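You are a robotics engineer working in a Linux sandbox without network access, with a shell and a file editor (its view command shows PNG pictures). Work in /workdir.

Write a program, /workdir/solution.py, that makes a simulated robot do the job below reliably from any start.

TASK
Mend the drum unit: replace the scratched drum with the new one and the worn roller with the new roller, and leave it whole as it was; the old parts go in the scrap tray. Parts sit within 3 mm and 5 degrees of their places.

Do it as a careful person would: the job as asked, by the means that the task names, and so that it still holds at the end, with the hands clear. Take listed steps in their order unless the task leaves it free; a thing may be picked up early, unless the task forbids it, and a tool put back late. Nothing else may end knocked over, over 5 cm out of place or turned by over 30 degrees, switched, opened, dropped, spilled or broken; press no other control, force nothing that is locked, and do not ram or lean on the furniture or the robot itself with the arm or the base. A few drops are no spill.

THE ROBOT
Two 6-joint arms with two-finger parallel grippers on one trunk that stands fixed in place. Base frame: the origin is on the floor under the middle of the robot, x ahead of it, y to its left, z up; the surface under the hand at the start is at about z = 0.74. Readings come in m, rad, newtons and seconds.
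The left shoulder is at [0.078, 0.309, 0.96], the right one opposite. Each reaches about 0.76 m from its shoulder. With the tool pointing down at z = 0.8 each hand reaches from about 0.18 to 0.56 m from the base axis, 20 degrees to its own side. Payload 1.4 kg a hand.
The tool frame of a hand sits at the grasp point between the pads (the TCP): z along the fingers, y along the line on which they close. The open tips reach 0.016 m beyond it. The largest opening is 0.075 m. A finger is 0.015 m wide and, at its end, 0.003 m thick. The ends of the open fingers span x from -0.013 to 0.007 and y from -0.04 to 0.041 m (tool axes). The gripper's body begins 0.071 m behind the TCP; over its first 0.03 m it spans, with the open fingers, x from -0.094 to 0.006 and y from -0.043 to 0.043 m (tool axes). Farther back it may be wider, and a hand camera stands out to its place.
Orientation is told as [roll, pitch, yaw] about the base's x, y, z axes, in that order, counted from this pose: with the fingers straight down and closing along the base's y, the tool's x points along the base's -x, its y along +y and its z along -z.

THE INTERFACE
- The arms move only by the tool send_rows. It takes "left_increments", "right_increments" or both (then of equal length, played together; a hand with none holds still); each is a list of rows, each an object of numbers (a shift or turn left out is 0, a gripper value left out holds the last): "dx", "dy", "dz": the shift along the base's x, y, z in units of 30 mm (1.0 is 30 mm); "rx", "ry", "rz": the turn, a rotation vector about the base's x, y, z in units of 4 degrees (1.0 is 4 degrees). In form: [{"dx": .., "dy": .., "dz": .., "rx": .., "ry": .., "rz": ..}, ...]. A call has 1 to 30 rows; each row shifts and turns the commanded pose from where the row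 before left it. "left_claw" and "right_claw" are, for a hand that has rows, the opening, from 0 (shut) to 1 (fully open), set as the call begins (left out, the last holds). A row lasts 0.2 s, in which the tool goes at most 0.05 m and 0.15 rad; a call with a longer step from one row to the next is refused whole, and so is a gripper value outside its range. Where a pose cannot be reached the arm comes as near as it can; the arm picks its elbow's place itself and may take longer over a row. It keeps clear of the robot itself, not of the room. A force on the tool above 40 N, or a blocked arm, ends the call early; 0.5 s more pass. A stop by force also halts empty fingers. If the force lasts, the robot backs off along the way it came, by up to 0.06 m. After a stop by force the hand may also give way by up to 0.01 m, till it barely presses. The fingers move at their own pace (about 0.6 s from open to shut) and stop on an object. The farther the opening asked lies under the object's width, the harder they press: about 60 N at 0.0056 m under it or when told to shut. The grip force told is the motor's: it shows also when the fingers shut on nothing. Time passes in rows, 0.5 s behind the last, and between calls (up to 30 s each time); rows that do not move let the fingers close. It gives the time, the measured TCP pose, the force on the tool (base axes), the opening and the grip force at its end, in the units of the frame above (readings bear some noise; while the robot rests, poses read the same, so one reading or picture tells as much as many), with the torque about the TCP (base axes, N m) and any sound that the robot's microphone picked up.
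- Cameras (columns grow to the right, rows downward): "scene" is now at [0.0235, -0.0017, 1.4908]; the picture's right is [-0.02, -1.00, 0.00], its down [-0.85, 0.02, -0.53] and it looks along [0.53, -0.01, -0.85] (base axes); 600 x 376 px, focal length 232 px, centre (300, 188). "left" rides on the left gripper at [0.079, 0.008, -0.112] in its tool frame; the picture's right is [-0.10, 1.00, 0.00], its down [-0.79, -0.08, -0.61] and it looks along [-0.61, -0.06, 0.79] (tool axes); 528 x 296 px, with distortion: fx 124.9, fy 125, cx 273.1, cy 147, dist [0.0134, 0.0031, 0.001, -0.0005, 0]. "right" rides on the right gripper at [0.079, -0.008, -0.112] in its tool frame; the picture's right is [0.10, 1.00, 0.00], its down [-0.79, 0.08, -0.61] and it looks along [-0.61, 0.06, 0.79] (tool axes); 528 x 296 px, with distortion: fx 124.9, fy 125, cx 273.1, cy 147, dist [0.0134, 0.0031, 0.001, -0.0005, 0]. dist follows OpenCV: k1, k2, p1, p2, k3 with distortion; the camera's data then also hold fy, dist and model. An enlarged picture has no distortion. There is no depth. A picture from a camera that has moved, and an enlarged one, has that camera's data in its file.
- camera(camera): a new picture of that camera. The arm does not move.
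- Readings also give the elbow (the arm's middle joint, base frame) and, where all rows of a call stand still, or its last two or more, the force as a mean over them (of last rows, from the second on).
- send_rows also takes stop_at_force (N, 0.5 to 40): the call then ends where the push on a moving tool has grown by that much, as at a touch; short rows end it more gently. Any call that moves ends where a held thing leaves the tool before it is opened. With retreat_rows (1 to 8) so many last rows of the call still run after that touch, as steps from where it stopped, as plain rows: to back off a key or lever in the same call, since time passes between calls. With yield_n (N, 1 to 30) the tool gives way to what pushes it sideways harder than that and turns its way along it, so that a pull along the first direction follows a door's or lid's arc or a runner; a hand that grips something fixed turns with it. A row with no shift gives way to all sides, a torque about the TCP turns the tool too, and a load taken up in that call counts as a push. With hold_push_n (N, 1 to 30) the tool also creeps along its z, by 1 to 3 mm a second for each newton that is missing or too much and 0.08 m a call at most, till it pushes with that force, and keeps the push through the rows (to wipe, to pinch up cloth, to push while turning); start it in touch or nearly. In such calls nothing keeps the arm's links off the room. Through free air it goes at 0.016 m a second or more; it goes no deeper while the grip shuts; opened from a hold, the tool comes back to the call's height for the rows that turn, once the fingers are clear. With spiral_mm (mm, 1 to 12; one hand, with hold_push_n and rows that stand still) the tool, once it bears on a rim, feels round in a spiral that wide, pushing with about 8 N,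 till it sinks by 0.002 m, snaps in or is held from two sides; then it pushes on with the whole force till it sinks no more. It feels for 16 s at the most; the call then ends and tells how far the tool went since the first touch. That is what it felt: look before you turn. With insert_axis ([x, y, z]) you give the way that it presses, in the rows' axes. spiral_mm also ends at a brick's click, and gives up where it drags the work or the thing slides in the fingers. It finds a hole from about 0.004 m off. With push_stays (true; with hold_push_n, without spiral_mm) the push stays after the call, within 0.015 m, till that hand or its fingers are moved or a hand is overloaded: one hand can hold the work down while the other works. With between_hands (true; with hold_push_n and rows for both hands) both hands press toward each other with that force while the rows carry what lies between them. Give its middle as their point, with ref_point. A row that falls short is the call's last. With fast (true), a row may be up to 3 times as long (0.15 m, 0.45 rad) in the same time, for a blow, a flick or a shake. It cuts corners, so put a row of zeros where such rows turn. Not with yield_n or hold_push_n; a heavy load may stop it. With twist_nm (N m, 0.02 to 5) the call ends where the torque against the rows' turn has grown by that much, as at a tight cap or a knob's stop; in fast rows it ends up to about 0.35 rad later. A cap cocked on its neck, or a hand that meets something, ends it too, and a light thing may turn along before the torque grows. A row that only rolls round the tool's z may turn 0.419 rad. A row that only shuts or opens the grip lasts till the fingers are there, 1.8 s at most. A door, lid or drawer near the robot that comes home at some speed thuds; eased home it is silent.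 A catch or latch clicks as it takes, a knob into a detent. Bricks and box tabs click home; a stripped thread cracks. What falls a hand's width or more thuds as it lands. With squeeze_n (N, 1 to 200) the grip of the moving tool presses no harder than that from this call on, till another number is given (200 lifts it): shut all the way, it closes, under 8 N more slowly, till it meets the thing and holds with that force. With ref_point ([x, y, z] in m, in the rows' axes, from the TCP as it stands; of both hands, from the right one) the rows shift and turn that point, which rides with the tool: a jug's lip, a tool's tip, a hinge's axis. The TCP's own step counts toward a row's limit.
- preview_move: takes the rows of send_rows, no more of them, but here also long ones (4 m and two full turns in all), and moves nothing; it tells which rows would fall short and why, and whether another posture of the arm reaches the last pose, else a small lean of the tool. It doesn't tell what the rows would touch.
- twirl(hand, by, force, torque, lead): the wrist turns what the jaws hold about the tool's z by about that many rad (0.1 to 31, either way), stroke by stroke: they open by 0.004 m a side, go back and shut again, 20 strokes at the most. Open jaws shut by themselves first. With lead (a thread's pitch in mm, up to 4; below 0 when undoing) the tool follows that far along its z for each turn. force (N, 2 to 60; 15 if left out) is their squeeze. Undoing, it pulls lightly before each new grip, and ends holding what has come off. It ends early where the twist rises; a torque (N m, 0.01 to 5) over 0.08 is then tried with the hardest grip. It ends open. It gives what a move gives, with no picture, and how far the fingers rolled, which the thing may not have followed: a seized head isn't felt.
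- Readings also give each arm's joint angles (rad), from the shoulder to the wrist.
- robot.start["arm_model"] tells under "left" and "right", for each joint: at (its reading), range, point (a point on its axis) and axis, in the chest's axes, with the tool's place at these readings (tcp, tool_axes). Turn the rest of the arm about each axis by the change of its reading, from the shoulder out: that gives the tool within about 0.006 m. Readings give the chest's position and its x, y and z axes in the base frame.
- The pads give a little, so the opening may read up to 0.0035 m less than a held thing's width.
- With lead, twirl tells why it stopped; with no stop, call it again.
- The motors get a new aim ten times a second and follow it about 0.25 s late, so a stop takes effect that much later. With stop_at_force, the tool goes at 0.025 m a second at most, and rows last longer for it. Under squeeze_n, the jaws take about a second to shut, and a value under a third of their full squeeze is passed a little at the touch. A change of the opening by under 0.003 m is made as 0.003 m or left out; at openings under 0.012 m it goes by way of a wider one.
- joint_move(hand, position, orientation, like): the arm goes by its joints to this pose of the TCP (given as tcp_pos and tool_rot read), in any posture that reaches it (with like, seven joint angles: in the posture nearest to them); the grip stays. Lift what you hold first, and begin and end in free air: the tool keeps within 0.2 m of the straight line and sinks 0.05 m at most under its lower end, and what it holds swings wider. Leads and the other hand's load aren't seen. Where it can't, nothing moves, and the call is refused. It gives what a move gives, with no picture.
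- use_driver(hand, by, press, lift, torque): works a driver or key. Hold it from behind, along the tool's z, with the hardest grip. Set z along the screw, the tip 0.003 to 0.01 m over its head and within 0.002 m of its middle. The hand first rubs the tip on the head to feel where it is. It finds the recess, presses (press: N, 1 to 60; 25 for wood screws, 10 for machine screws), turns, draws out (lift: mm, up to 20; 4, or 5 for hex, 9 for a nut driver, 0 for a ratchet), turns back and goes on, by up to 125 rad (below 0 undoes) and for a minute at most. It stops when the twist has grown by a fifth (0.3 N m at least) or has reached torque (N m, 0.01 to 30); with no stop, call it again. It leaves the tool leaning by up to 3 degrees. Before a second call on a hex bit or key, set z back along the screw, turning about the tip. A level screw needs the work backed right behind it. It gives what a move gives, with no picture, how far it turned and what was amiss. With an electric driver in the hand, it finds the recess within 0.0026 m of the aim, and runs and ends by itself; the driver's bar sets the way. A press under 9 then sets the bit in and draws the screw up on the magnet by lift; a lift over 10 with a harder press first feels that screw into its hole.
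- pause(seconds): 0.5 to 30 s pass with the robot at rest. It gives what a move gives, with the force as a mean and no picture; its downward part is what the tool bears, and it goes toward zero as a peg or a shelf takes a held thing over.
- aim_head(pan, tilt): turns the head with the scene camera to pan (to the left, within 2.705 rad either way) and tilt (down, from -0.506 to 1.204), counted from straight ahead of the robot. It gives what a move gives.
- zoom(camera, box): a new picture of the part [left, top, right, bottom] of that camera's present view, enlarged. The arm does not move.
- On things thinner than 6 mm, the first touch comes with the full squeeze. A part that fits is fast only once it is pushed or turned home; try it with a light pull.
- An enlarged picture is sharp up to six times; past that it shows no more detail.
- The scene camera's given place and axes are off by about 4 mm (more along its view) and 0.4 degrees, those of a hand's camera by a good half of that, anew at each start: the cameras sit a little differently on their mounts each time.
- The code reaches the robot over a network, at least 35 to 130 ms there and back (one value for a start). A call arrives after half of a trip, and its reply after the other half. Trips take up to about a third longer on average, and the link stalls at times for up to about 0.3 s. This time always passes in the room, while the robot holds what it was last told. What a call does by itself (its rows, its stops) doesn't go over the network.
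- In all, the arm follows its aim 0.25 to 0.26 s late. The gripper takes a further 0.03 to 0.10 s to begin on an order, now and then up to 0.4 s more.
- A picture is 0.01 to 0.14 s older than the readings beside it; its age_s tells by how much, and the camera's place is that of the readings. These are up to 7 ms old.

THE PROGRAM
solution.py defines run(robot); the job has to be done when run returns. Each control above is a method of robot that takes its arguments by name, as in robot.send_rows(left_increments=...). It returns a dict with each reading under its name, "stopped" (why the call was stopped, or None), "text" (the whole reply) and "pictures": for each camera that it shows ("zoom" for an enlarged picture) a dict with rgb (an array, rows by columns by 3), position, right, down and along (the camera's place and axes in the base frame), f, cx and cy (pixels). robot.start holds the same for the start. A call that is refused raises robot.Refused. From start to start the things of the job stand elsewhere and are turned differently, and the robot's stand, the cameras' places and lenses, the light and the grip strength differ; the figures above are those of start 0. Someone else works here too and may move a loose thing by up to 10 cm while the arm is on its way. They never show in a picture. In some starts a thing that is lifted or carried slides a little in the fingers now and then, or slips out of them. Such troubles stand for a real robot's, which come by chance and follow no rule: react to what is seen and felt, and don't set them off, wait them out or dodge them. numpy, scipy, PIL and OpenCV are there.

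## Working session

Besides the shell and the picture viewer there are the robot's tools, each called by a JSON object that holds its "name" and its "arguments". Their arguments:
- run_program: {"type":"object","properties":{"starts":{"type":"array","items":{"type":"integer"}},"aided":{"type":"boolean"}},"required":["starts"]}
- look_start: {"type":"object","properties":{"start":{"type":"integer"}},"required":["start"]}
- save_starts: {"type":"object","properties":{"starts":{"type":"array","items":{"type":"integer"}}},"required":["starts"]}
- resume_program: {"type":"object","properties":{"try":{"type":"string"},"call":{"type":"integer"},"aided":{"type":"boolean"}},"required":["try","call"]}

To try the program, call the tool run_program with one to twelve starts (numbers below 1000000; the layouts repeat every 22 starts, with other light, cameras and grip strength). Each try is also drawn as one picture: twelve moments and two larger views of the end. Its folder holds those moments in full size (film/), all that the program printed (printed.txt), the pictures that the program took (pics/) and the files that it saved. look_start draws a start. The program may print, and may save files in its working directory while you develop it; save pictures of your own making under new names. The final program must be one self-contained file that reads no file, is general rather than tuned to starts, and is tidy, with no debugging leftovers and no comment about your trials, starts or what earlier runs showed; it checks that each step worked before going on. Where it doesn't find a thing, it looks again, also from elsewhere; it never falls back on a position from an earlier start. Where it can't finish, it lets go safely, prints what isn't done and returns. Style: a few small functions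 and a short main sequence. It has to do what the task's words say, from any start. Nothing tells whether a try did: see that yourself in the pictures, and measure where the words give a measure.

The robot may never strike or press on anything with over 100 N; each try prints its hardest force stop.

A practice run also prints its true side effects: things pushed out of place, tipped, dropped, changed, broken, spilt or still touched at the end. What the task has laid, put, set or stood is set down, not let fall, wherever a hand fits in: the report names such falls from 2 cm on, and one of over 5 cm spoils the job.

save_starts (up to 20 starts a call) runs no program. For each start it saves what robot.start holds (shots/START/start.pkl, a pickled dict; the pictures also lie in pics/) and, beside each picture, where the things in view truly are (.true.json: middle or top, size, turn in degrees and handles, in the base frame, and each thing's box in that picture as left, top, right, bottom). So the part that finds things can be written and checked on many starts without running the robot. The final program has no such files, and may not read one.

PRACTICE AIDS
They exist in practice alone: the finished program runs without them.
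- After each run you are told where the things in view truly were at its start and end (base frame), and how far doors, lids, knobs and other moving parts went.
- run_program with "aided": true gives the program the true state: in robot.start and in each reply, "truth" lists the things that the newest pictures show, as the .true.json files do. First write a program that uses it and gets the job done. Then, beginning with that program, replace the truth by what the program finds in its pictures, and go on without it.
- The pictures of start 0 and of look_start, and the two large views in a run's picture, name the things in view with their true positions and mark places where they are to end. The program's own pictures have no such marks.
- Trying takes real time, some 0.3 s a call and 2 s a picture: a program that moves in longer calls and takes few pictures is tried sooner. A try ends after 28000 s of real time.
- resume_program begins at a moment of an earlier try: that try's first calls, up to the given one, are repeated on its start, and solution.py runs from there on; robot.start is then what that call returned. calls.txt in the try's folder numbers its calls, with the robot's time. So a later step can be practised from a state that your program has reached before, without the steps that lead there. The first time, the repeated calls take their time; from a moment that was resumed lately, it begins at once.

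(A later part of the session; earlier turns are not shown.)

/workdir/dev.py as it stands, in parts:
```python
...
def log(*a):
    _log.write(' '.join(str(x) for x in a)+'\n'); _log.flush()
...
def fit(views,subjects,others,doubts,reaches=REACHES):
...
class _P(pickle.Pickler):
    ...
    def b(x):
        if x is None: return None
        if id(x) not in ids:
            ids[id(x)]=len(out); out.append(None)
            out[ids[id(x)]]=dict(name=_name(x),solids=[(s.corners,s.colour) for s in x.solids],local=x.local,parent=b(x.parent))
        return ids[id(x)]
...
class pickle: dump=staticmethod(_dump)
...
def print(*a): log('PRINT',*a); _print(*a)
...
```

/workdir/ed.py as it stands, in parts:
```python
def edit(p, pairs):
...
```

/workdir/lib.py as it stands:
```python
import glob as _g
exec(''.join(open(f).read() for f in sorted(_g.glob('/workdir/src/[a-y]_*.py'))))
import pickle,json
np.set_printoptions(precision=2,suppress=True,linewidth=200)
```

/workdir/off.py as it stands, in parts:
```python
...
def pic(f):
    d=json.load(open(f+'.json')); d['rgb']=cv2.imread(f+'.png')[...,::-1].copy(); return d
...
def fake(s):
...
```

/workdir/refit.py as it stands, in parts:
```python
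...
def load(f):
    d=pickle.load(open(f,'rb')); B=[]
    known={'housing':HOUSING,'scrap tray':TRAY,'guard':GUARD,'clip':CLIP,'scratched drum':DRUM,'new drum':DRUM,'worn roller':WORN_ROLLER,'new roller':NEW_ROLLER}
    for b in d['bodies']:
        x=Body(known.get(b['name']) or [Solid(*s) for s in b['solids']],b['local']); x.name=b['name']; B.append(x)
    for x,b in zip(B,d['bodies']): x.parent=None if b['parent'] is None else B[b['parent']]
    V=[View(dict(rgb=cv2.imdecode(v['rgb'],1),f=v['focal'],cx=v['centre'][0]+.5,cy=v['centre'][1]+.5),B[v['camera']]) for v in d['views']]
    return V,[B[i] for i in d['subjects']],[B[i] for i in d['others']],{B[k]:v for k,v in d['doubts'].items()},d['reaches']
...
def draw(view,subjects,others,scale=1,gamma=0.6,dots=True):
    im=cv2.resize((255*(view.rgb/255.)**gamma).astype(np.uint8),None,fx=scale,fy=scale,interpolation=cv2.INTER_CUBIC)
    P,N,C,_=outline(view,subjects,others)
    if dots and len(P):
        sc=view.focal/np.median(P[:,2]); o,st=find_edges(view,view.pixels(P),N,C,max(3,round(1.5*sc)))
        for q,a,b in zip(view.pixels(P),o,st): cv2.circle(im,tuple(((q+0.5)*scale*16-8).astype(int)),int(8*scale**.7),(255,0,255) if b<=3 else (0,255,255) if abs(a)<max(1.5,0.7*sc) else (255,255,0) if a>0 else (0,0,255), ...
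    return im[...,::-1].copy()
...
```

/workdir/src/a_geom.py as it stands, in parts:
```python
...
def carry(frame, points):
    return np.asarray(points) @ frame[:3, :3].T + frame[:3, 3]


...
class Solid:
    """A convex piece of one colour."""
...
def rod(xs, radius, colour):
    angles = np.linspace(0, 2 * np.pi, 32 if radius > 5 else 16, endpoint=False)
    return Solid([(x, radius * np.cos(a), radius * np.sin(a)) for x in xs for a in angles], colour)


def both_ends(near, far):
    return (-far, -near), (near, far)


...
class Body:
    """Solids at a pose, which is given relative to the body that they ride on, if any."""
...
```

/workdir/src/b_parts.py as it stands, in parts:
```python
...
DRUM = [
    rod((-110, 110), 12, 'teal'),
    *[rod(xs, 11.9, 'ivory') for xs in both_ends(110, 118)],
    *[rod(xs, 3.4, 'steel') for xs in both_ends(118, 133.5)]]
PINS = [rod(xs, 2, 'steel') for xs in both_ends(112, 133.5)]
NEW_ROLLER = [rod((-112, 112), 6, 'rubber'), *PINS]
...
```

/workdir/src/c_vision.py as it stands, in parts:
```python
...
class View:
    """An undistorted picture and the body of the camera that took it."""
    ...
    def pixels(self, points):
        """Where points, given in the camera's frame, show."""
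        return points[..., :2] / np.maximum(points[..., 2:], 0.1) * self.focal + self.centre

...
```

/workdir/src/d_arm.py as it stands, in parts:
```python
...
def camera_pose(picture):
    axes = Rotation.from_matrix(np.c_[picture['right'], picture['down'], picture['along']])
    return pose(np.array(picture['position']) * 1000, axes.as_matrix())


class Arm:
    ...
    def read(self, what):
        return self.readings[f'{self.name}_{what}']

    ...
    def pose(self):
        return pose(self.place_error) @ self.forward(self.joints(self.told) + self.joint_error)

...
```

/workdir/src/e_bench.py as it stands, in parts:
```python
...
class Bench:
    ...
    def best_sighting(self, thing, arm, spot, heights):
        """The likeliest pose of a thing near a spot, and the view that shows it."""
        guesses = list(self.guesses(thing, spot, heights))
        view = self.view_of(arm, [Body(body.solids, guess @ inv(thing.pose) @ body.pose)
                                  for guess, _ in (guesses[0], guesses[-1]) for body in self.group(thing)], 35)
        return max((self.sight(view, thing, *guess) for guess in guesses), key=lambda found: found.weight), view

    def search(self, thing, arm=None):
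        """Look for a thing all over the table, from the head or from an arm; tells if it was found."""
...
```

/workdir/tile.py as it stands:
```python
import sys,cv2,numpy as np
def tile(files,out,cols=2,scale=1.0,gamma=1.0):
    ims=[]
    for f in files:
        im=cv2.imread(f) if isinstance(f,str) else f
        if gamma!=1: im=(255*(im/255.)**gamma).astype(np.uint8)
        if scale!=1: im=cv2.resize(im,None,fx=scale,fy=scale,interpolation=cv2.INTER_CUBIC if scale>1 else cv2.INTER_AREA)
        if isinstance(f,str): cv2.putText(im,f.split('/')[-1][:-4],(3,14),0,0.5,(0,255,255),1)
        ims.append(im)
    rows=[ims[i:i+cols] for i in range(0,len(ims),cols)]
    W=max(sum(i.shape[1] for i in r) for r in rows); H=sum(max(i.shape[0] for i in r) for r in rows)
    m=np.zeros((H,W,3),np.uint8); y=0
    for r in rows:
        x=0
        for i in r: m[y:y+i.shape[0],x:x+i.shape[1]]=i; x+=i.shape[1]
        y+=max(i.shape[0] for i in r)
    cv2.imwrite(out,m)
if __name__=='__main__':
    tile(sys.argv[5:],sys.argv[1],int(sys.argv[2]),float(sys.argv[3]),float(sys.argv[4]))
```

View /workdir/t.png

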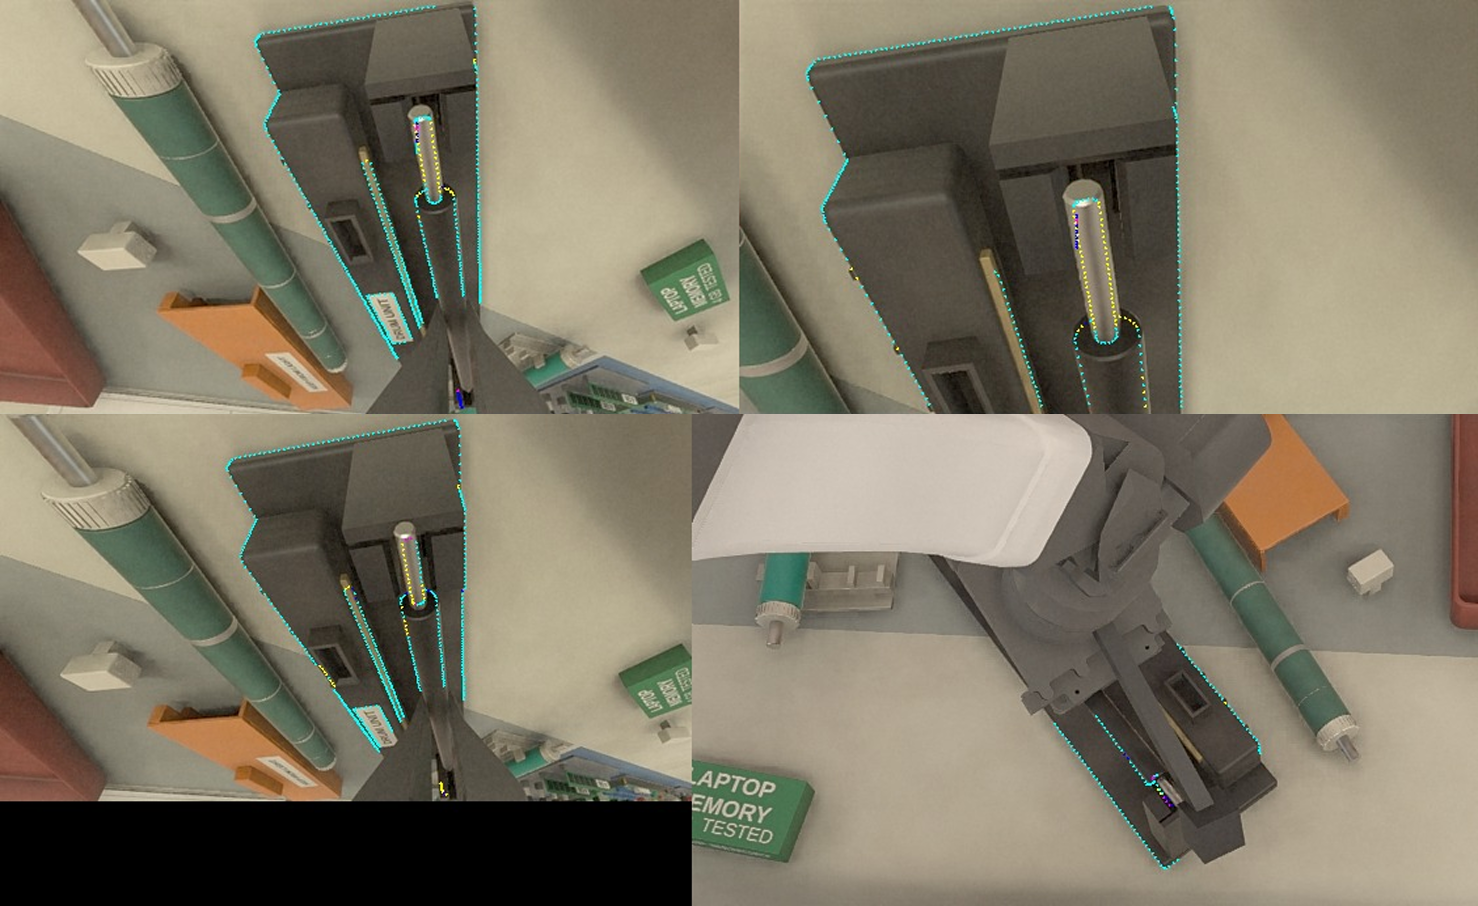

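```bash
cd /workdir; cat refit.py | head -60; ls runs | tr '\n' ' '; du -sh runs; df -h . | tail -1
cat > held.py <<'E'
import re,glob,sys,numpy as np
for f in sorted(glob.glob('runs/03[3-9]*/log.txt')+glob.glob('runs/0[4-9]*/log.txt')):
    if len(sys.argv)>1 and not any(f.startswith('runs/'+a) for a in sys.argv[1:]): continue
    out={}
    for l in open(f):
        m=re.search(r'(f\d+) .* v3 .*at \[([^]]*)\] H-true\[([^]]*)\] (nr|nd)-true\[([^]]*)\]',l)
        if m:
            a=np.radians(float(m[2].split()[3])); e=np.array(m[5].split(),float)-np.array(m[3].split(),float)
            out.setdefault(m[4],[]).append('%s(%.1f %.1f %.1f)'%(m[1],e[0]*np.cos(a)+e[1]*np.sin(a),-e[0]*np.sin(a)+e[1]*np.cos(a),e[2]))
    for k,v in out.items(): print(f[5:16],k,len(v),v[0],v[-1])
E
python3 held.py
```

```text
from lib import *
import sys
def load(f):
    d=pickle.load(open(f,'rb')); B=[]
    known={'housing':HOUSING,'scrap tray':TRAY,'guard':GUARD,'clip':CLIP,'scratched drum':DRUM,'new drum':DRUM,'worn roller':WORN_ROLLER,'new roller':NEW_ROLLER}
    for b in d['bodies']:
        x=Body(known.get(b['name']) or [Solid(*s) for s in b['solids']],b['local']); x.name=b['name']; B.append(x)
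    for x,b in zip(B,d['bodies']): x.parent=None if b['parent'] is None else B[b['parent']]
    V=[View(dict(rgb=cv2.imdecode(v['rgb'],1),f=v['focal'],cx=v['centre'][0]+.5,cy=v['centre'][1]+.5),B[v['camera']]) for v in d['views']]
    return V,[B[i] for i in d['subjects']],[B[i] for i in d['others']],{B[k]:v for k,v in d['doubts'].items()},d['reaches']
def xyz(T): return np.r_[T[:3,3],Rotation.from_matrix(T[:3,:3]).as_euler('xyz',degrees=True)].round(1)
def draw(view,subjects,others,scale=1,gamma=0.6,dots=True):
    im=cv2.resize((255*(view.rgb/255.)**gamma).astype(np.uint8),None,fx=scale,fy=scale,interpolation=cv2.INTER_CUBIC)
    P,N,C,_=outline(view,subjects,others)
    if dots and len(P):
        sc=view.focal/np.median(P[:,2]); o,st=find_edges(view,view.pixels(P),N,C,max(3,round(1.5*sc)))
        for q,a,b in zip(view.pixels(P),o,st): cv2.circle(im,tuple(((q+0.5)*scale*16-8).astype(int)),int(8*scale**.7),(255,0,255) if b<=3 else (0,255,255) if abs(a)<max(1.5,0.7*sc) else (255,255,0) if a>0 else (0,0,255),-1,cv2.LINE_8,4)
    return im[...,::-1].copy()
if __name__=='__main__':
    V,S,O,D,R=load(sys.argv[1]); sc=float(sys.argv[2]) if len(sys.argv)>2 else 1
    pre=[draw(v,S,O,sc) for v in V]; before={b:b.local for b in D}
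    M=fit(V,S,O,D); print([(s.name,round(float(M[s]),2)) for s in S],[(b.name,xyz(inv(before[b])@b.local)) for b in D],xyz(S[0].pose))
    import tile; tile.tile(([*pre] if sc==1 else [])+[draw(v,S,O,sc) for v in V],'v/a.png',len(V) if sc==1 else 1)
003_start0 004_start0 005_start0 006_start0 007_start0 008_start0 009_start0 010_start0 011_start0 012_start0 013_start0 014_start0 015_start0 016_start0 017_start0 018_start0 019_start0 020_start1 020_start2 020_start3 021_start0 021_start1 021_start2 021_start3 021_start4 021_start5 022_start0 023_start4 024_start4 025_start0 026_start0 026_start2 026_start3 026_start5 026_start6 026_start7 026_start8 026_start9 027_start0 028_start0 029_start10 029_start11 029_start12 029_start13 029_start14 029_start15 029_start8 029_start9 030_start11 031_start0 032_start12 032_start14 032_start3 032_start7 033_start22 033_start23 033_start24 033_start25 033_start26 033_start27 033_start28 033_start29 033_start30 033_start31 033_start32 034_start9 035_start16 036_start10 036_start11 036_start13 036_start17 036_start18 036_start19 036_start20 036_start21 037_start0 038_start11 038_start17 038_start18 039_start11 039_start17 6.5G	runs
/dev/vda        252G  8.0G   74G  10% /
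034_start9/ nr 1 f308(0.4 0.0 -0.1) f308(0.4 0.0 -0.1)
034_start9/ nd 1 f324(0.5 0.4 -1.0) f324(0.5 0.4 -1.0)
035_start16 nr 1 f291(0.3 -0.4 -0.4) f291(0.3 -0.4 -0.4)
035_start16 nd 1 f307(-0.5 0.6 0.0) f307(-0.5 0.6 0.0)
036_start10 nr 3 f351(-0.5 0.1 1.1) f355(0.4 0.1 0.7)
036_start10 nd 2 f372(0.2 0.1 0.5) f374(0.2 0.4 -0.1)
036_start11 nr 1 f321(0.1 0.7 2.0) f321(0.1 0.7 2.0)
036_start11 nd 1 f337(0.3 -0.7 -1.9) f337(0.3 -0.7 -1.9)
036_start13 nr 1 f323(-0.1 -0.6 0.9) f323(-0.1 -0.6 0.9)
036_start13 nd 3 f843(0.4 0.2 -2.0) f847(0.4 0.2 -1.5)
036_start17 nr 3 f306(-1.8 1.6 -4.3) f312(-1.1 1.3 -1.5)
036_start17 nd 5 f330(0.5 0.3 -2.0) f338(1.1 -1.2 2.3)
036_start18 nr 2 f345(1.0 0.1 1.2) f347(0.7 -0.8 1.4)
036_start18 nd 1 f364(0.8 0.3 -0.7) f364(0.8 0.3 -0.7)
036_start19 nr 2 f447(-0.1 0.1 1.0) f449(-0.1 0.0 0.8)
036_start19 nd 2 f469(0.1 -0.1 0.5) f471(0.5 -0.4 1.7)
036_start20 nr 3 f464(0.5 -1.4 1.0) f468(1.1 -2.7 3.0)
036_start20 nd 2 f484(0.4 0.5 -1.2) f486(0.7 0.5 -1.9)
036_start21 nr 1 f302(0.6 -0.6 0.9) f302(0.6 -0.6 0.9)
039_start11 nr 20 f966(0.2 1.1 -2.3) f1086(-0.7 -0.6 4.0)
039_start11 nd 2 f1105(-0.5 -0.6 -2.1) f1107(-0.9 -1.1 -2.2)
039_start17 nr 2 f291(-1.0 1.6 -1.9) f294(-1.2 1.5 -2.0)
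039_start17 nd 4 f311(-0.6 -0.1 -1.8) f317(0.5 -0.5 2.6)
```

```bash
cd /workdir; python3 - <<'E'
import re,glob,numpy as np
rows=[]
for f in sorted(glob.glob('runs/0[23]*/log.txt')):
    held=None
    for l in open(f):
        if l.startswith('   grip'): held=0
        if l.startswith('release'): held=None
        if held is not None and l.startswith('  f'):
            m=re.search(r'(f\d+) #\d+ v(\d) (.*)\|(.*)\| at',l)
            if not m: continue
            for n,v in re.findall(r'\b(G|c|nr|nd|od|wr)\[([^]]*)\]',m[4]):
                v=np.array(v.split(),float); held+=1
                if held<=1: rows.append((f[5:16],m[1],m[2],n,m[3],v))
for n in ('G','c','nr','nd','od','wr'):
    R=[r for r in rows if r[3]==n]; V=np.array([r[5] for r in R]); print(n,len(R),'med abs',np.median(abs(V),0).round(1),'90%',np.percentile(abs(V),90,0).round(1))
    for r in sorted(R,key=lambda r:-np.linalg.norm(r[5]))[:5]: print('    ',*r)
E
```

```text
G 43 med abs [0.4 0.3 0.2 0.4 0.1 0.1] 90% [1.2 1.  0.7 0.7 0.3 0.2]
     036_start20 f029 1 G G88  [ 0.6 -0.3 -1.1  4.7  0.1  0.1]
     036_start10 f618 2 G H79 c83 c76 nd87 nr0 G96  [-0.6  2.   0.9  0.  -0.7 -0.2]
     036_start18 f030 1 G G97  [-0.1  0.   0.4  0.7  2.2  0.2]
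     034_start9/ f035 1 G G97  [ 1.3 -1.8 -0.1  0.5  0.1 -0.2]
     036_start17 f572 2 G H77 c71 c83 nd78 nr0 G95  [-1.2  1.   1.   0.7  0.1  0.4]
c 93 med abs [0.6 0.5 0.4 0.3 0.1 0.2] 90% [1.2 1.2 1.3 0.8 0.6 0.7]
     029_start11 f378 2 c H75 c0 nd81 nr0 c58  [ 2.4  2.1  2.1 -0.3 -0.2 -0.6]
     036_start18 f069 1 c c89  [ 0.7  0.9 -1.5  1.3 -1.2 -0.7]
     029_start14 f048 1 c c89  [-1.6 -0.4 -0.9  0.8 -0.4 -1.2]
     035_start16 f053 1 c c91  [ 0.3  0.3 -1.7  1.2 -0.4 -0.5]
     036_start17 f550 2 c H91 c87 nd86 nr0 c73  [ 1.1 -0.6  1.2 -0.8 -0.1 -1.1]
nr 31 med abs [0.3 0.6 0.8 0.1 0.3 0.2] 90% [0.8 1.3 2.1 0.2 1.  0.5]
     029_start12 f093 2 nr H89 nr77  [ 0.  -2.8  1.8  0.1 -1.1 -1.2]
     021_start4/ f093 2 nr H83 nr42  [-0.8  0.3  3.1 -0.1 -0.1  0.2]
     036_start20 f462 2 nr H96 nr83  [-0.6 -0.1  2.9  0.1 -0.9  0.4]
     021_start3/ f106 2 nr H90 nr81  [ 0.8  0.1 -2.3  0.   0.7  0.1]
     026_start6/ f083 2 nr H89 nr81  [-1.  -0.8  2.1 -0.1 -0.1  0.2]
nd 27 med abs [0.4 0.5 1.1 0.1 0.7 0.2] 90% [1.  1.3 1.7 0.3 1.4 0.6]
     029_start15 f459 2 nd H94 nr71 nd88  [ 0.1  0.3 -0.7 -0.2  3.3  0.2]
     026_start2/ f121 2 nd H93 nr33 nd69  [-0.5  1.6  2.4 -0.1  0.4  0. ]
     036_start13 f841 2 nd H78 nr64 nd69  [-0.7 -2.1  1.1  0.  -0.7  0.9]
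     029_start8/ f123 2 nd H88 nr59 nd35  [-0.7  0.3  0.8 -0.4  2.4 -0.3]
     036_start18 f362 2 nd H79 nr63 nd90  [ 0.1 -0.7  2.4  0.3 -0.9 -0.1]
od 23 med abs [0.4 0.3 0.4 0.  0.4 0.2] 90% [1.7 1.1 0.8 0.1 0.7 0.4]
     034_start9/ f268 2 od tray75 od90  [-2.6  0.1 -1.3  0.   3.3 -0.3]
     029_start15 f413 2 od tray82 od78  [ 1.7 -1.2  0.6  0.2 -1.  -0.1]
     036_start21 f269 2 od tray72 od91  [-1.8 -1.1 -0.2  0.  -0.3  0.5]
     029_start12 f070 2 od tray79 od90  [-1.7  0.9 -0.6  0.1 -0.7  0.1]
     029_start8/ f067 2 od tray75 od81  [ 1.6  0.  -0.2 -0.3 -0.5  0.3]
wr 27 med abs [0.6 0.3 0.6 0.1 0.3 0.1] 90% [1.2 0.7 2.  0.1 1.  0.3]
     026_start5/ f082 2 wr tray71 wr80  [ 0.4 -0.7 -1.   0.   3.4 -0.1]
     029_start9/ f1422 1 wr wr84  [ 0.1 -0.2 -3.  -0.1 -0.9 -0.4]
     029_start8/ f087 2 wr tray67 wr73  [ 1.1  1.5 -2.2  0.   0.2  0.3]
     029_start9/ f1436 2 wr tray68 wr66  [ 1.   0.  -2.3  0.  -0.8  0.3]
     036_start20 f449 2 wr tray94 wr70  [ 1.3  0.3 -1.9  0.  -0.5 -0.1]
```

```bash
cd /workdir; grep -nE 'v2 nr[0-9]+ \|' runs/03[4-9]*/log.txt | cut -c1-60 | head -12; python3 - <<'E'
import cv2,numpy as np,re,glob
from refit import *
ims=[]
for f in sorted(glob.glob('runs/03[5-9]*/log.txt')):
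    t=open(f).read(); m=re.findall(r'(f\d+) #\d+ v3 H\d+ nr\d+',t)
    if not m: continue
    V,S,O,D,R=load(f.replace('log.txt',m[0]+'.pkl')); fit(V,S,O,D)
    v=V[2]; p=v.pixels(carry(inv(v.camera.pose)@S[-1].pose,[(-123,0,0),(123,0,0)])); z=carry(inv(v.camera.pose)@S[-1].pose,[(-123,0,0),(123,0,0)])[:,2]; p=p[z.argmin()].astype(int)
    im=draw(v,S,O,3,0.7); x,y=np.clip(p*3,(130,240),np.array(im.shape[1::-1])-(130,240)); ims.append(im[y-240:y+240,x-130:x+130])
import tile; tile.tile(ims[:10],'t.png',5)
E
```

```text
runs/034_start9/log.txt:339:  f302 #303 v2 nr71 | nr[-0.9 -0
runs/034_start9/log.txt:340:  f303 #303 v2 nr28 | nr[-0.2 -0
runs/034_start9/log.txt:341:  f304 #303 v2 nr71 | nr[-0.9 -0
runs/035_start16/log.txt:330:  f287 #306 v2 nr86 | nr[-0.5 -
runs/036_start10/log.txt:387:  f347 #306 v2 nr87 | nr[0.1 0.
runs/036_start11/log.txt:379:  f317 #334 v2 nr76 | nr[-1.2 -
runs/036_start13/log.txt:364:  f319 #329 v2 nr84 | nr[-0.6 -
runs/036_start17/log.txt:383:  f301 #353 v2 nr74 | nr[-0.5 1
runs/036_start18/log.txt:375:  f340 #296 v2 nr82 | nr[-0.9 -
runs/036_start18/log.txt:377:  f341 #299 v2 nr83 | nr[0.3 -0
runs/036_start19/log.txt:333:  f294 #303 v2 nr76 | nr[-1 -1.
runs/036_start19/log.txt:368:  f368 #334 v2 nr89 | nr[-0.9 -
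```

View /workdir/t.png

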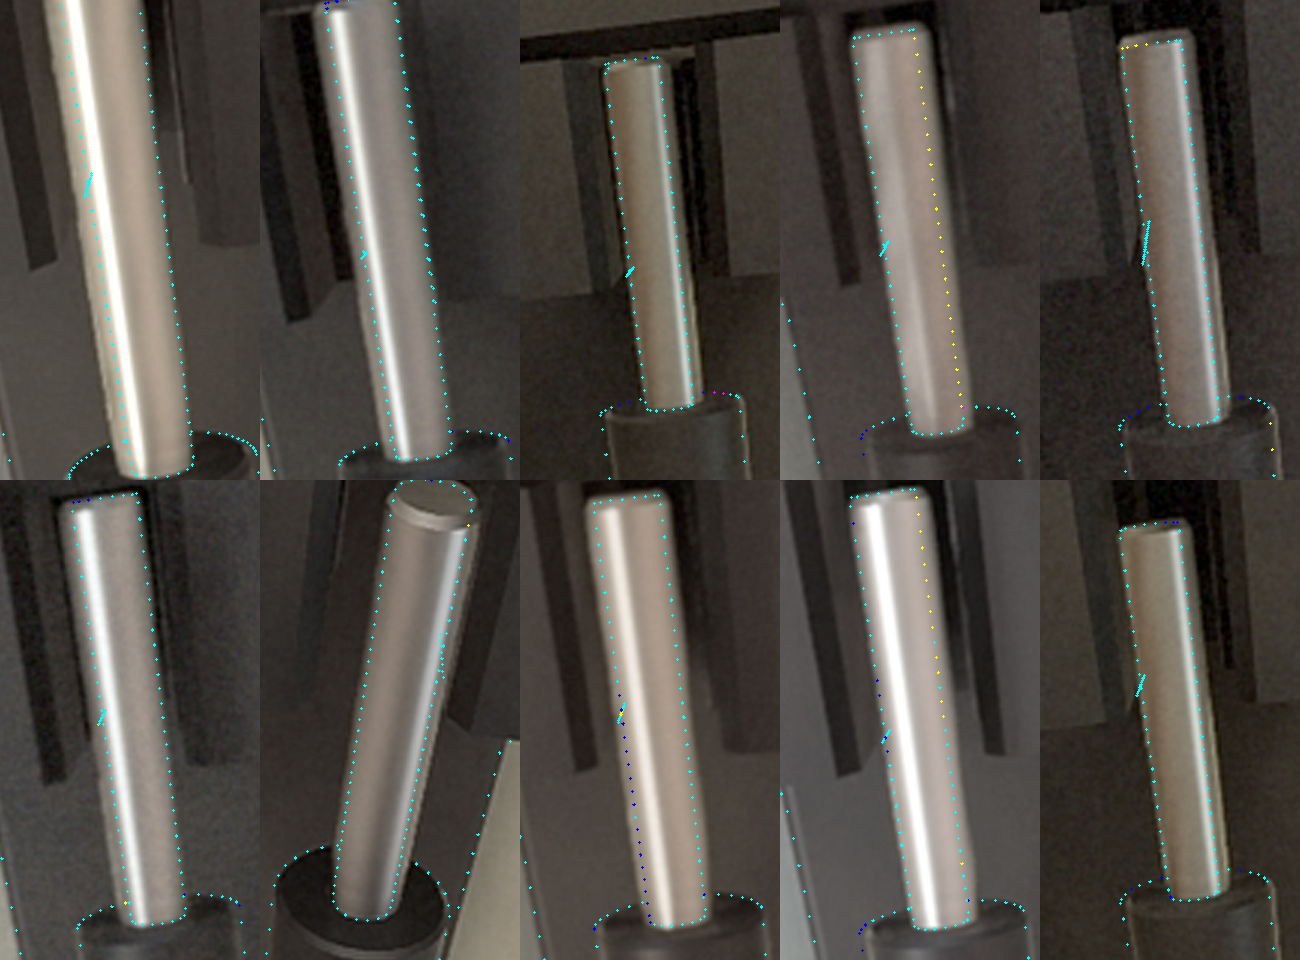

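```bash
cd /workdir; python3 - <<'E'
import json,glob
t=json.load(open(glob.glob('shots/0/**/*scene*.true.json',recursive=True)[0]))
t=t['things'] if isinstance(t,dict) else t
for x in t:
    if any(k in x['name'] for k in('roller','drum','clip','tray')): print(x['name'],x.get('size'))
E
python3 - <<'E'
import cv2,numpy as np,re,glob
from refit import *
ims=[]
for f in sorted(glob.glob('runs/03[5-9]*/log.txt')):
    t=open(f).read(); m=re.findall(r'(f\d+) #\d+ v3 H\d+ nr\d+ nd\d+ \|.*nd\[',t)
    if not m: continue
    V,S,O,D,R=load(f.replace('log.txt',m[0]+'.pkl')); fit(V,S,O,D)
    v=V[2]; p=v.pixels(carry(inv(v.camera.pose)@S[-1].pose,[(-120,0,0),(120,0,0)])); z=carry(inv(v.camera.pose)@S[-1].pose,[(-123,0,0),(123,0,0)])[:,2]; p=p[z.argmin()].astype(int)
    im=draw(v,S,O,2,0.7); x,y=np.clip(p*2,(160,200),np.array(im.shape[1::-1])-(160,200)); ims.append(im[y-200:y+200,x-160:x+160])
import tile; tile.tile(ims[:8],'t.png',4)
E
```

```text
drum housing [0.278, 0.078, 0.06]
new roller [0.267, 0.012, 0.012]
new drum [0.267, 0.024, 0.024]
drum guard [0.216, 0.063, 0.041]
bearing clip [0.014, 0.024, 0.025]
bearing clip [0.014, 0.024, 0.025]
scratched drum [0.267, 0.024, 0.024]
scrap tray [0.11, 0.3, 0.032]
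```

View /workdir/t.png

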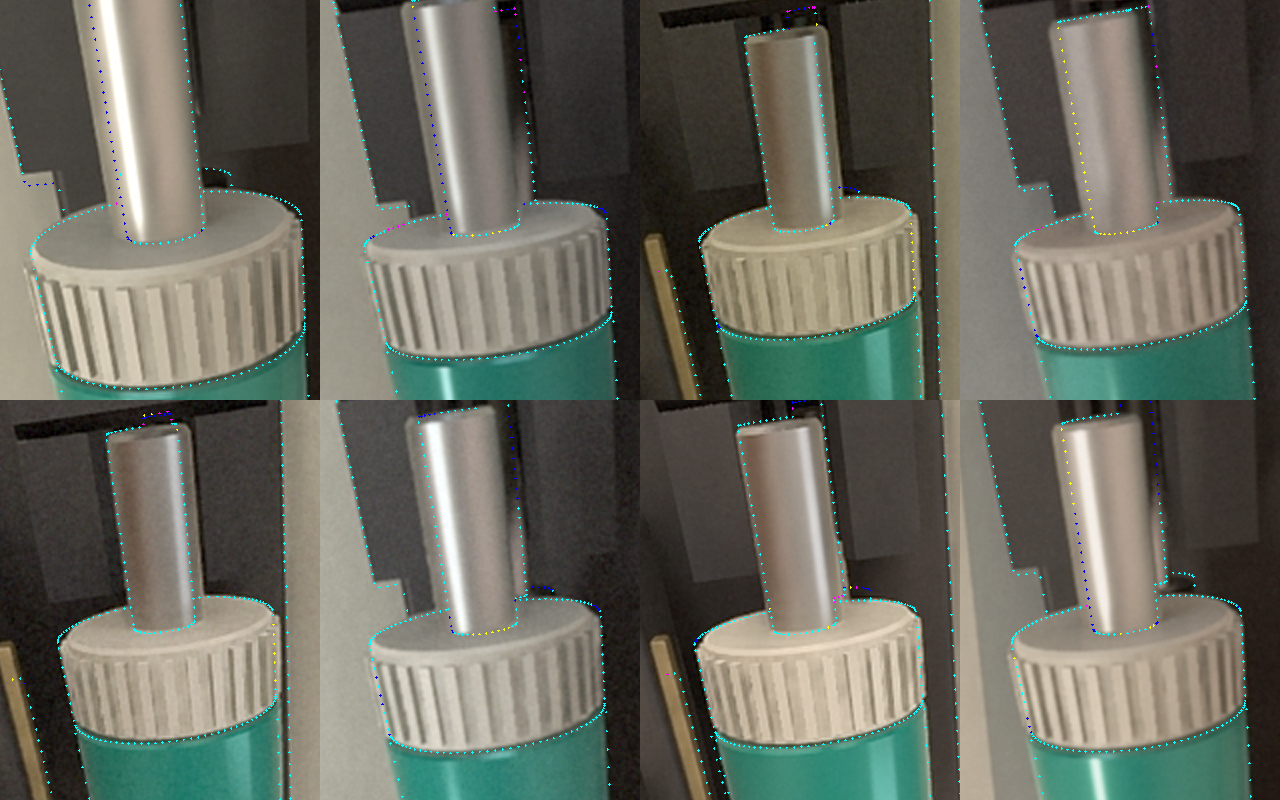

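```bash
cd /workdir; cat lib.py; cat > heldset.py <<'E'
# collect held-rod fits with their truth
import re,glob
from refit import *
import refit
def load_old(f):
    d=pickle.load(open(f,'rb')); B=[]
    for b in d['bodies']:
        x=Body([Solid(*s) for s in b['solids']],b['local']); x.name=b['name']; B.append(x)
    for x,b in zip(B,d['bodies']): x.parent=None if b['parent'] is None else B[b['parent']]
    V=[View(dict(rgb=cv2.imdecode(v['rgb'],1),f=v['focal'],cx=v['centre'][0]+.5,cy=v['centre'][1]+.5),B[v['camera']]) for v in d['views']]
    return V,[B[i] for i in d['subjects']],[B[i] for i in d['others']],{B[k]:v for k,v in d['doubts'].items()},d['reaches']
if __name__=='__main__':
  out=[]
  for f in sorted(glob.glob('runs/029*/log.txt')+glob.glob('runs/03[0-9]*/log.txt')):
    seq=None; last=None
    for l in open(f):
        if l.startswith('   grip'): seq=[]; out.append((f,seq))
        if l.startswith('release'): seq=None
        m=re.search(r'(f\d+) (#\d+) v(\d) .*H-true\[([^]]*)\] (nr|nd)-true\[([^]]*)\]',l)
        if m and seq is not None and m[2]!=last:
            last=m[2]; p=f.replace('log.txt',m[1]+'.pkl')
            try: V,S,O,D,R=load_old(p)
            except Exception as e: continue
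            start=S[-1].local; fit(V,S,O,D,R)
            rel=S[-1].pose[:3,3]-np.array(m[6].split(),float)[:3]-(S[0].pose[:3,3]-np.array(m[4].split(),float)[:3])
            seq.append((p,int(m[3]),m[5],start,rel))
  out=[o for o in out if o[1]]; pickle.dump(out,open('heldset.pkl','wb')); print(len(out),sum(len(o[1]) for o in out))
E
python3 heldset.py
```

```text
import glob as _g
exec(''.join(open(f).read() for f in sorted(_g.glob('/workdir/src/[a-y]_*.py'))))
import pickle,json
np.set_printoptions(precision=2,suppress=True,linewidth=200)
33 219
```

```bash
cd /workdir; cat > heldeval.py <<'E'
import sys
from refit import *
import refit,lib
seqs=pickle.load(open('heldset.pkl','rb'))
def setpins(rr,rd,gear):
    lib.DRUM[1:]=[*[rod(xs,gear,'ivory') for xs in both_ends(110,118)],*[rod(xs,rd,'steel') for xs in both_ends(118,133.5)]]
    for R in (lib.NEW_ROLLER,lib.WORN_ROLLER): R[1:]=[rod(xs,rr,'steel') for xs in both_ends(112,133.5)]
def ev(name,anchor,held):
    res={'nr':[],'nd':[]}
    for f,seq in seqs:
        local=seq[0][3].copy(); pin=carry(inv(local),(0,0,12))
        for p,nv,k,start,rel in seq:
            V,S,O,D,R=load(p); part=S[-1]
            if anchor: local=local.copy(); local[:3,3]+=(0,0,12)-carry(local,pin)
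            part.local=local; D[part]=held
            M=fit(V,S,O,D); local=part.local
            if nv==3:
                e=S[0].pose[:3,:3].T@(part.pose[:3,3]-S[0].pose[:3,3]-rel); res[k].append([*e,M[part]])
    for k,v in res.items():
        v=np.array(v); print(name,k,len(v),'mean',v.mean(0),'rms',np.sqrt((v[:,:3]**2).mean(0)),'max',abs(v[:,:3]).max(0),flush=True)
if sys.argv[1]=='a':
    ev('old',False,(3,3,3,2,2,2)); setpins(2.5,4,12.1); ev('pins',False,(3,3,3,2,2,2)); ev('pins+anchor',True,(3,3,3,2,2,2))
else:
    setpins(2.5,4,12.1); ev('anchor 1.5',True,(1.5,1.5,2,2,2,2)); ev('anchor 1',True,(1,1,1.5,1,1.5,1)); setpins(2.5,3.75,12.1); ev('3.75 anchor 1.5',True,(1.5,1.5,2,2,2,2))
E
export OMP_NUM_THREADS=1 OPENBLAS_NUM_THREADS=1; (timeout 560 python3 heldeval.py a > ha.txt 2>&1 &) ; timeout 560 python3 heldeval.py b > hb.txt 2>&1; sleep 5; cat ha.txt hb.txt
```

```text
old nr 57 mean [-0.81  0.2   0.94  0.79] rms [2.25 1.27 3.07] max [8.03 2.7  8.8 ]
old nd 36 mean [ 0.25 -0.08 -0.48  0.89] rms [0.63 0.59 1.56] max [1.55 1.28 2.9 ]
pins nr 57 mean [-0.04  0.19  1.11  0.8 ] rms [0.9  1.2  3.16] max [2.86 2.46 9.23]
pins nd 36 mean [ 0.32  0.3  -0.32  0.89] rms [0.63 0.6  1.55] max [1.36 1.43 3.59]
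pins+anchor nr 57 mean [-0.01  0.38  0.17  0.82] rms [0.9  1.15 1.77] max [3.44 2.81 4.38]
pins+anchor nd 36 mean [ 0.28  0.32 -0.68  0.9 ] rms [0.61 0.6  1.45] max [1.21 1.38 2.73]
anchor 1.5 nr 57 mean [ 0.14  0.43 -0.14  0.82] rms [0.72 1.05 1.61] max [2.03 2.41 4.65]
anchor 1.5 nd 36 mean [ 0.2   0.4  -1.05  0.91] rms [0.55 0.65 1.44] max [1.13 1.46 3.16]
anchor 1 nr 57 mean [ 0.04  0.45 -0.09  0.79] rms [0.72 1.03 1.69] max [2.15 2.31 4.62]
anchor 1 nd 36 mean [ 0.16  0.43 -1.15  0.9 ] rms [0.54 0.69 1.53] max [1.12 1.46 3.55]
3.75 anchor 1.5 nr 57 mean [ 0.14  0.43 -0.14  0.82] rms [0.72 1.05 1.61] max [2.03 2.41 4.65]
3.75 anchor 1.5 nd 36 mean [ 0.21  0.24 -1.    0.89] rms [0.55 0.52 1.38] max [1.11 1.29 2.67]
```

```bash
cd /workdir; cat ed.py off.py; ls runs/039_start11/pics | head -20; cat runs/039_start11/pics/$(ls runs/039_start11/pics | grep json | sed -n 8p); head -20 runs/039_start11/calls.txt
```

```text
def edit(p, pairs):
    s=open(p).read()
    for a,b in pairs:
        if isinstance(a,tuple):
            i=s.index(a[0]); j=s.index(a[1],i) if a[1] else len(s); s=s[:i]+b+s[j:]
        else:
            assert s.count(a)==1,(p,a,s.count(a)); s=s.replace(a,b)
    open(p,'w').write(s)
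from refit import *
import glob,time
def pic(f):
    d=json.load(open(f+'.json')); d['rgb']=cv2.imread(f+'.png')[...,::-1].copy(); return d
def truth(s):
    t=json.load(open(glob.glob(f'shots/{s}/pics/*scene.true.json')[0])); return t['things'] if isinstance(t,dict) else t
def fake(s):
    class R: start=pickle.load(open(f'shots/{s}/start.pkl','rb')); Refused=KeyError
    b=Bench(R); T={x['name']:x for x in truth(s)}
    at=lambda n,z,extra=0: shift(*np.array(T[n].get('centre') or T[n]['top'])[:2]*1000,z)@turn('z',T[n]['yaw']+extra)
    b.housing.local=at('drum housing',TABLE); b.tray.local=at('scrap',TABLE,90)
    b.new_drum.local=at('new drum',T['new drum']['centre'][2]*1000); b.new_roller.local=at('new roller',758)
    for x in [b.housing,b.tray,b.new_drum,b.new_roller]: x.known=True
    return b
000_left.json
000_left.png
000_right.json
000_right.png
000_scene.json
000_scene.png
005_scene.json
005_scene.png
006_zoom.json
006_zoom.png
007_zoom.json
007_zoom.png
008_zoom.json
008_zoom.png
009_zoom.json
009_zoom.png
010_zoom.json
010_zoom.png
011_zoom.json
011_zoom.png
{"position": [0.0209, 0.0034, 1.4883], "right": [0.0496, -0.9988, 0.0], "down": [-0.867, -0.043, -0.4965], "along": [0.4959, 0.0246, -0.868], "f": 436.7, "cx": 317.7, "cy": 171.7, "age_s": 0.032}1 2.6 s send_rows
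2 7.6 s send_rows
3 8.7 s aim_head
4 8.7 s camera
5 8.8 s zoom
6 9.3 s zoom
7 10.7 s zoom
8 11.2 s zoom
9 11.8 s zoom
10 12.4 s zoom
11 12.6 s zoom
12 13.2 s zoom
13 13.6 s zoom
14 13.8 s zoom
15 14.2 s zoom
16 14.7 s zoom
17 15.1 s zoom
18 15.4 s zoom
19 15.8 s zoom
20 19.8 s send_rows
```

```bash
cd /workdir; python3 - <<'E'
from ed import edit
edit('src/b_parts.py',[("rod(xs, 11.9, 'ivory')","rod(xs, 12.1, 'ivory')"),("rod(xs, 3.4, 'steel')","rod(xs, 3.75, 'steel')"),("rod(xs, 2, 'steel')","rod(xs, 2.5, 'steel')")])
E
cat > sighttest.py <<'E'
import sys,re
from off import *
cases=[]
for f in sorted(glob.glob('runs/03[3-9]*/log.txt')):
    L=open(f).read().split('bring')[0].split('\n')
    for i,l in enumerate(L):
        m=re.match(r'  search (new roller|new drum|housing|scrap tray) None #(\d+) (.*)',l)
        if m: cases.append((f[:-7],m[1],int(m[2])+2,eval(m[3])[0]))
b=fake(0); rng=np.random.default_rng(0)
for name in sys.argv[1:]:
    thing=next(t for t in (b.housing,b.tray,*b.parts) if t.name==name); out=[]; t0=time.time()
    for t in (b.housing,b.tray,b.new_drum,b.new_roller): t.known=False
    for p in b.parts[:-2]: p.known=thing is b.housing
    for a in b.arms: a.bodies=lambda:[]
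    for d,n,k,spot in cases:
        if n!=name: continue
        P=pic(f'{d}pics/{k:03}_zoom'); b.scene=Body([],camera_pose(P)); view=View(P,b.scene); b.view_of=lambda *a:view; r=[]
        for j in range(4):
            s,_=b.best_sighting(thing,None,np.array(spot)+(j>0)*rng.normal(size=3)*(4,4,2),()); r.append((s.match,s.weight))
        out.append(r)
        if min(x[0] for x in r)<0.72: print(d,name,np.round(r,2).tolist(),flush=True)
    out=np.array(out); print(name,out.shape,'mean',out.mean((0,1)),'bad',(out[...,0]<0.72).mean(),'%.0fs'%(time.time()-t0))
E
export OMP_NUM_THREADS=1 OPENBLAS_NUM_THREADS=1; (python3 sighttest.py 'new drum' 'scrap tray' > hb.txt 2>&1 &); python3 sighttest.py 'new roller' housing; cat hb.txt
```

```text
runs/034_start9/ new roller [[0.46, 19.87], [0.43, 16.87], [0.43, 16.63], [0.22, 9.61]]
runs/035_start16/ new roller [[0.49, 14.67], [0.51, 15.39], [0.49, 13.63], [0.51, 13.61]]
runs/036_start10/ new roller [[0.64, 37.55], [0.65, 38.75], [0.65, 37.72], [0.65, 39.01]]
runs/036_start11/ new roller [[0.66, 50.08], [0.65, 50.07], [0.67, 50.55], [0.67, 50.23]]
runs/036_start13/ new roller [[0.0, 0.0], [0.0, 0.0], [0.0, 0.0], [0.0, 1.46]]
runs/036_start17/ new roller [[0.65, 46.25], [0.67, 46.95], [0.67, 46.72], [0.67, 46.93]]
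runs/036_start18/ new roller [[0.36, 27.6], [0.59, 34.73], [0.5, 31.73], [0.52, 32.66]]
runs/036_start19/ new roller [[0.57, 36.23], [0.65, 40.27], [0.67, 40.13], [0.65, 39.78]]
runs/036_start20/ new roller [[0.46, 14.87], [0.49, 13.65], [0.47, 12.4], [0.45, 13.19]]
runs/036_start21/ new roller [[0.33, 9.72], [0.39, 11.48], [0.38, 11.36], [0.43, 14.14]]
runs/038_start17/ new roller [[0.67, 45.92], [0.67, 45.85], [0.69, 46.11], [0.63, 45.29]]
runs/038_start18/ new roller [[0.59, 36.55], [0.54, 34.22], [0.59, 36.19], [0.61, 36.84]]
runs/036_start13/ new drum [[0.5, 71.71], [0.57, 74.61], [0.57, 74.61], [0.52, 72.26]]Traceback (most recent call last):
  File "/workdir/sighttest.py", line 17, in <module>
    P=pic(f'{d}pics/{k:03}_zoom'); b.scene=Body([],camera_pose(P)); view=View(P,b.scene); b.view_of=lambda *a:view; r=[]
  File "/workdir/off.py", line 4, in pic
    d=json.load(open(f+'.json')); d['rgb']=cv2.imread(f+'.png')[...,::-1].copy(); return d
                ~~~~^^^^^^^^^^^
FileNotFoundError: [Errno 2] No such file or directory: 'runs/039_start11/pics/016_zoom.json'
```

```bash
cd /workdir; ls runs/039_start11/pics | grep png | tr '\n' ' ' | cut -c1-600; echo; ls runs/036_start11/pics | grep png | tr '\n' ' ' | cut -c1-600; echo; grep -h 'search' runs/036_start11/log.txt | head -5 | cut -c1-100; ls runs/036_start11/pics | wc -l; ls runs/039_start11/pics | wc -l; cat hb.txt
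```

```text
000_left.png 000_right.png 000_scene.png 005_scene.png 006_zoom.png 007_zoom.png 008_zoom.png 009_zoom.png 010_zoom.png 011_zoom.png 012_zoom.png 013_zoom.png 014_zoom.png 015_zoom.png 017_zoom.png 018_zoom.png 019_zoom.png 020_zoom.png 021_zoom.png 024_zoom.png 029_zoom.png 033_zoom.png 034_zoom.png 035_zoom.png 036_zoom.png 037_zoom.png 042_zoom.png 043_zoom.png 046_zoom.png 047_zoom.png 048_zoom.png 066_zoom.png 067_zoom.png 070_zoom.png 071_zoom.png 072_zoom.png 074_zoom.png 075_zoom.png 076_zoom.png 079_zoom.png 080_zoom.png 081_zoom.png 083_zoom.png 084_zoom.png 085_zoom.png 099_zoom.png

000_left.png 000_right.png 000_scene.png 005_scene.png 006_zoom.png 007_zoom.png 008_zoom.png 009_zoom.png 010_zoom.png 011_zoom.png 012_zoom.png 013_zoom.png 014_zoom.png 016_zoom.png 017_zoom.png 018_zoom.png 019_zoom.png 020_zoom.png 021_zoom.png 024_zoom.png 029_zoom.png 033_zoom.png 034_zoom.png 035_zoom.png 036_zoom.png 037_zoom.png 042_zoom.png 043_zoom.png 046_zoom.png 047_zoom.png 048_zoom.png 050_zoom.png 051_zoom.png 052_zoom.png 069_zoom.png 070_zoom.png 072_zoom.png 073_zoom.png 074_zoom.png 093_zoom.png 107_zoom.png 108_zoom.png 109_zoom.png 110_zoom.png 111_zoom.png 112_zoom.png

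  search housing None #5 [[378, 136, 39], [746, 34, 87], [432, 198, 72], [772, 184, 87]]
  search scrap tray None #8 [[571, -121, 0], [403, 138, 33], [781, -70, 27], [299, 126, 171]]
  search new drum None #11 [[507, 342, 6], [595, -195, 0], [559, 340, 171], [692, -196, 177]]
  search new roller None #14 [[503, 298, 6], [388, 180, 42], [352, 148, 39], [443, 119, 39]]
490
1210
runs/036_start13/ new drum [[0.5, 71.71], [0.57, 74.61], [0.57, 74.61], [0.52, 72.26]]
Traceback (most recent call last):
  File "/workdir/sighttest.py", line 17, in <module>
    P=pic(f'{d}pics/{k:03}_zoom'); b.scene=Body([],camera_pose(P)); view=View(P,b.scene); b.view_of=lambda *a:view; r=[]
  File "/workdir/off.py", line 4, in pic
    d=json.load(open(f+'.json')); d['rgb']=cv2.imread(f+'.png')[...,::-1].copy(); return d
                ~~~~^^^^^^^^^^^
FileNotFoundError: [Errno 2] No such file or directory: 'runs/036_start20/pics/013_zoom.json'
```

```bash
cd /workdir; sed -i "s|P=pic(f'{d}pics/{k:03}_zoom')|P=pic(sorted(glob.glob(d+'pics/???_zoom.png'))[k-6][:-4])|" sighttest.py; export OMP_NUM_THREADS=1 OPENBLAS_NUM_THREADS=1; (python3 sighttest.py 'new drum' 'scrap tray' > hb.txt 2>&1 &); python3 sighttest.py 'new roller' housing; cat hb.txt
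```

```text
runs/034_start9/ new roller [[0.49, 76.01], [0.47, 74.18], [0.46, 73.27], [0.49, 63.95]]
runs/035_start16/ new roller [[0.32, 10.21], [0.22, -15.29], [0.34, 10.08], [0.26, -13.95]]
runs/036_start10/ new roller [[0.45, 24.17], [0.35, 22.43], [0.34, 21.85], [0.38, 23.81]]
runs/036_start13/ new roller [[0.39, 8.87], [0.19, 1.88], [0.22, 71.49], [0.32, 4.64]]
runs/036_start17/ new roller [[0.23, 65.5], [0.41, 72.65], [0.3, 69.33], [0.41, 73.1]]
runs/036_start18/ new roller [[0.21, 14.92], [0.05, 0.48], [0.36, 25.72], [0.35, 22.63]]
runs/036_start19/ new roller [[0.23, 32.91], [0.12, 32.07], [0.14, 30.87], [0.14, 33.95]]
runs/036_start20/ new roller [[0.1, -9.35], [0.17, -15.26], [0.16, -1.02], [0.1, -14.24]]
runs/036_start21/ new roller [[0.4, 14.24], [0.35, 15.32], [0.22, -3.7], [0.33, 14.37]]
runs/038_start17/ new roller [[0.4, 71.81], [0.37, 74.32], [0.38, 74.74], [0.44, 78.15]]
runs/038_start18/ new roller [[0.15, 13.77], [0.19, -6.09], [0.17, 51.17], [0.34, 60.58]]
runs/039_start17/ new roller [[0.38, 74.63], [0.42, 76.53], [0.39, 66.28], [0.37, 74.6]]
new roller (15, 4, 2) mean [ 0.42 49.48] bad 0.8 10s
runs/033_start27/ housing [[0.69, 326.55], [0.71, 330.13], [0.68, 325.25], [0.68, 325.37]]
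runs/036_start11/ housing [[0.73, 278.38], [0.73, 278.54], [0.73, 278.61], [0.45, 179.89]]
runs/039_start11/ housing [[0.73, 276.63], [0.53, 192.2], [0.91, 305.86], [0.41, 214.84]]
housing (26, 4, 2) mean [  0.85 337.87] bad 0.0673076923076923 104s
runs/036_start13/ new drum [[0.5, 71.71], [0.57, 74.61], [0.57, 74.61], [0.52, 72.26]]
new drum (15, 4, 2) mean [  0.9  120.26] bad 0.06666666666666667 10s
runs/034_start9/ scrap tray [[0.76, 118.83], [0.65, 108.97], [0.76, 117.99], [0.74, 116.33]]
runs/035_start16/ scrap tray [[0.06, -27.56], [0.06, -28.21], [0.06, -27.97], [0.06, -28.25]]
runs/036_start11/ scrap tray [[0.62, 85.25], [0.01, 14.22], [0.65, 96.26], [0.01, -4.43]]
runs/036_start19/ scrap tray [[0.92, 146.24], [0.92, 146.4], [0.34, 43.53], [0.92, 146.3]]
runs/036_start21/ scrap tray [[0.1, -34.26], [0.09, -33.55], [0.09, -33.75], [0.09, -33.75]]
runs/038_start11/ scrap tray [[0.62, 82.86], [0.64, 92.47], [0.63, 87.14], [0.66, 99.33]]
runs/039_start11/ scrap tray [[0.62, 83.96], [0.66, 98.83], [0.01, -5.79], [0.64, 95.63]]
scrap tray (15, 4, 2) mean [  0.68 101.49] bad 0.36666666666666664 11s
```

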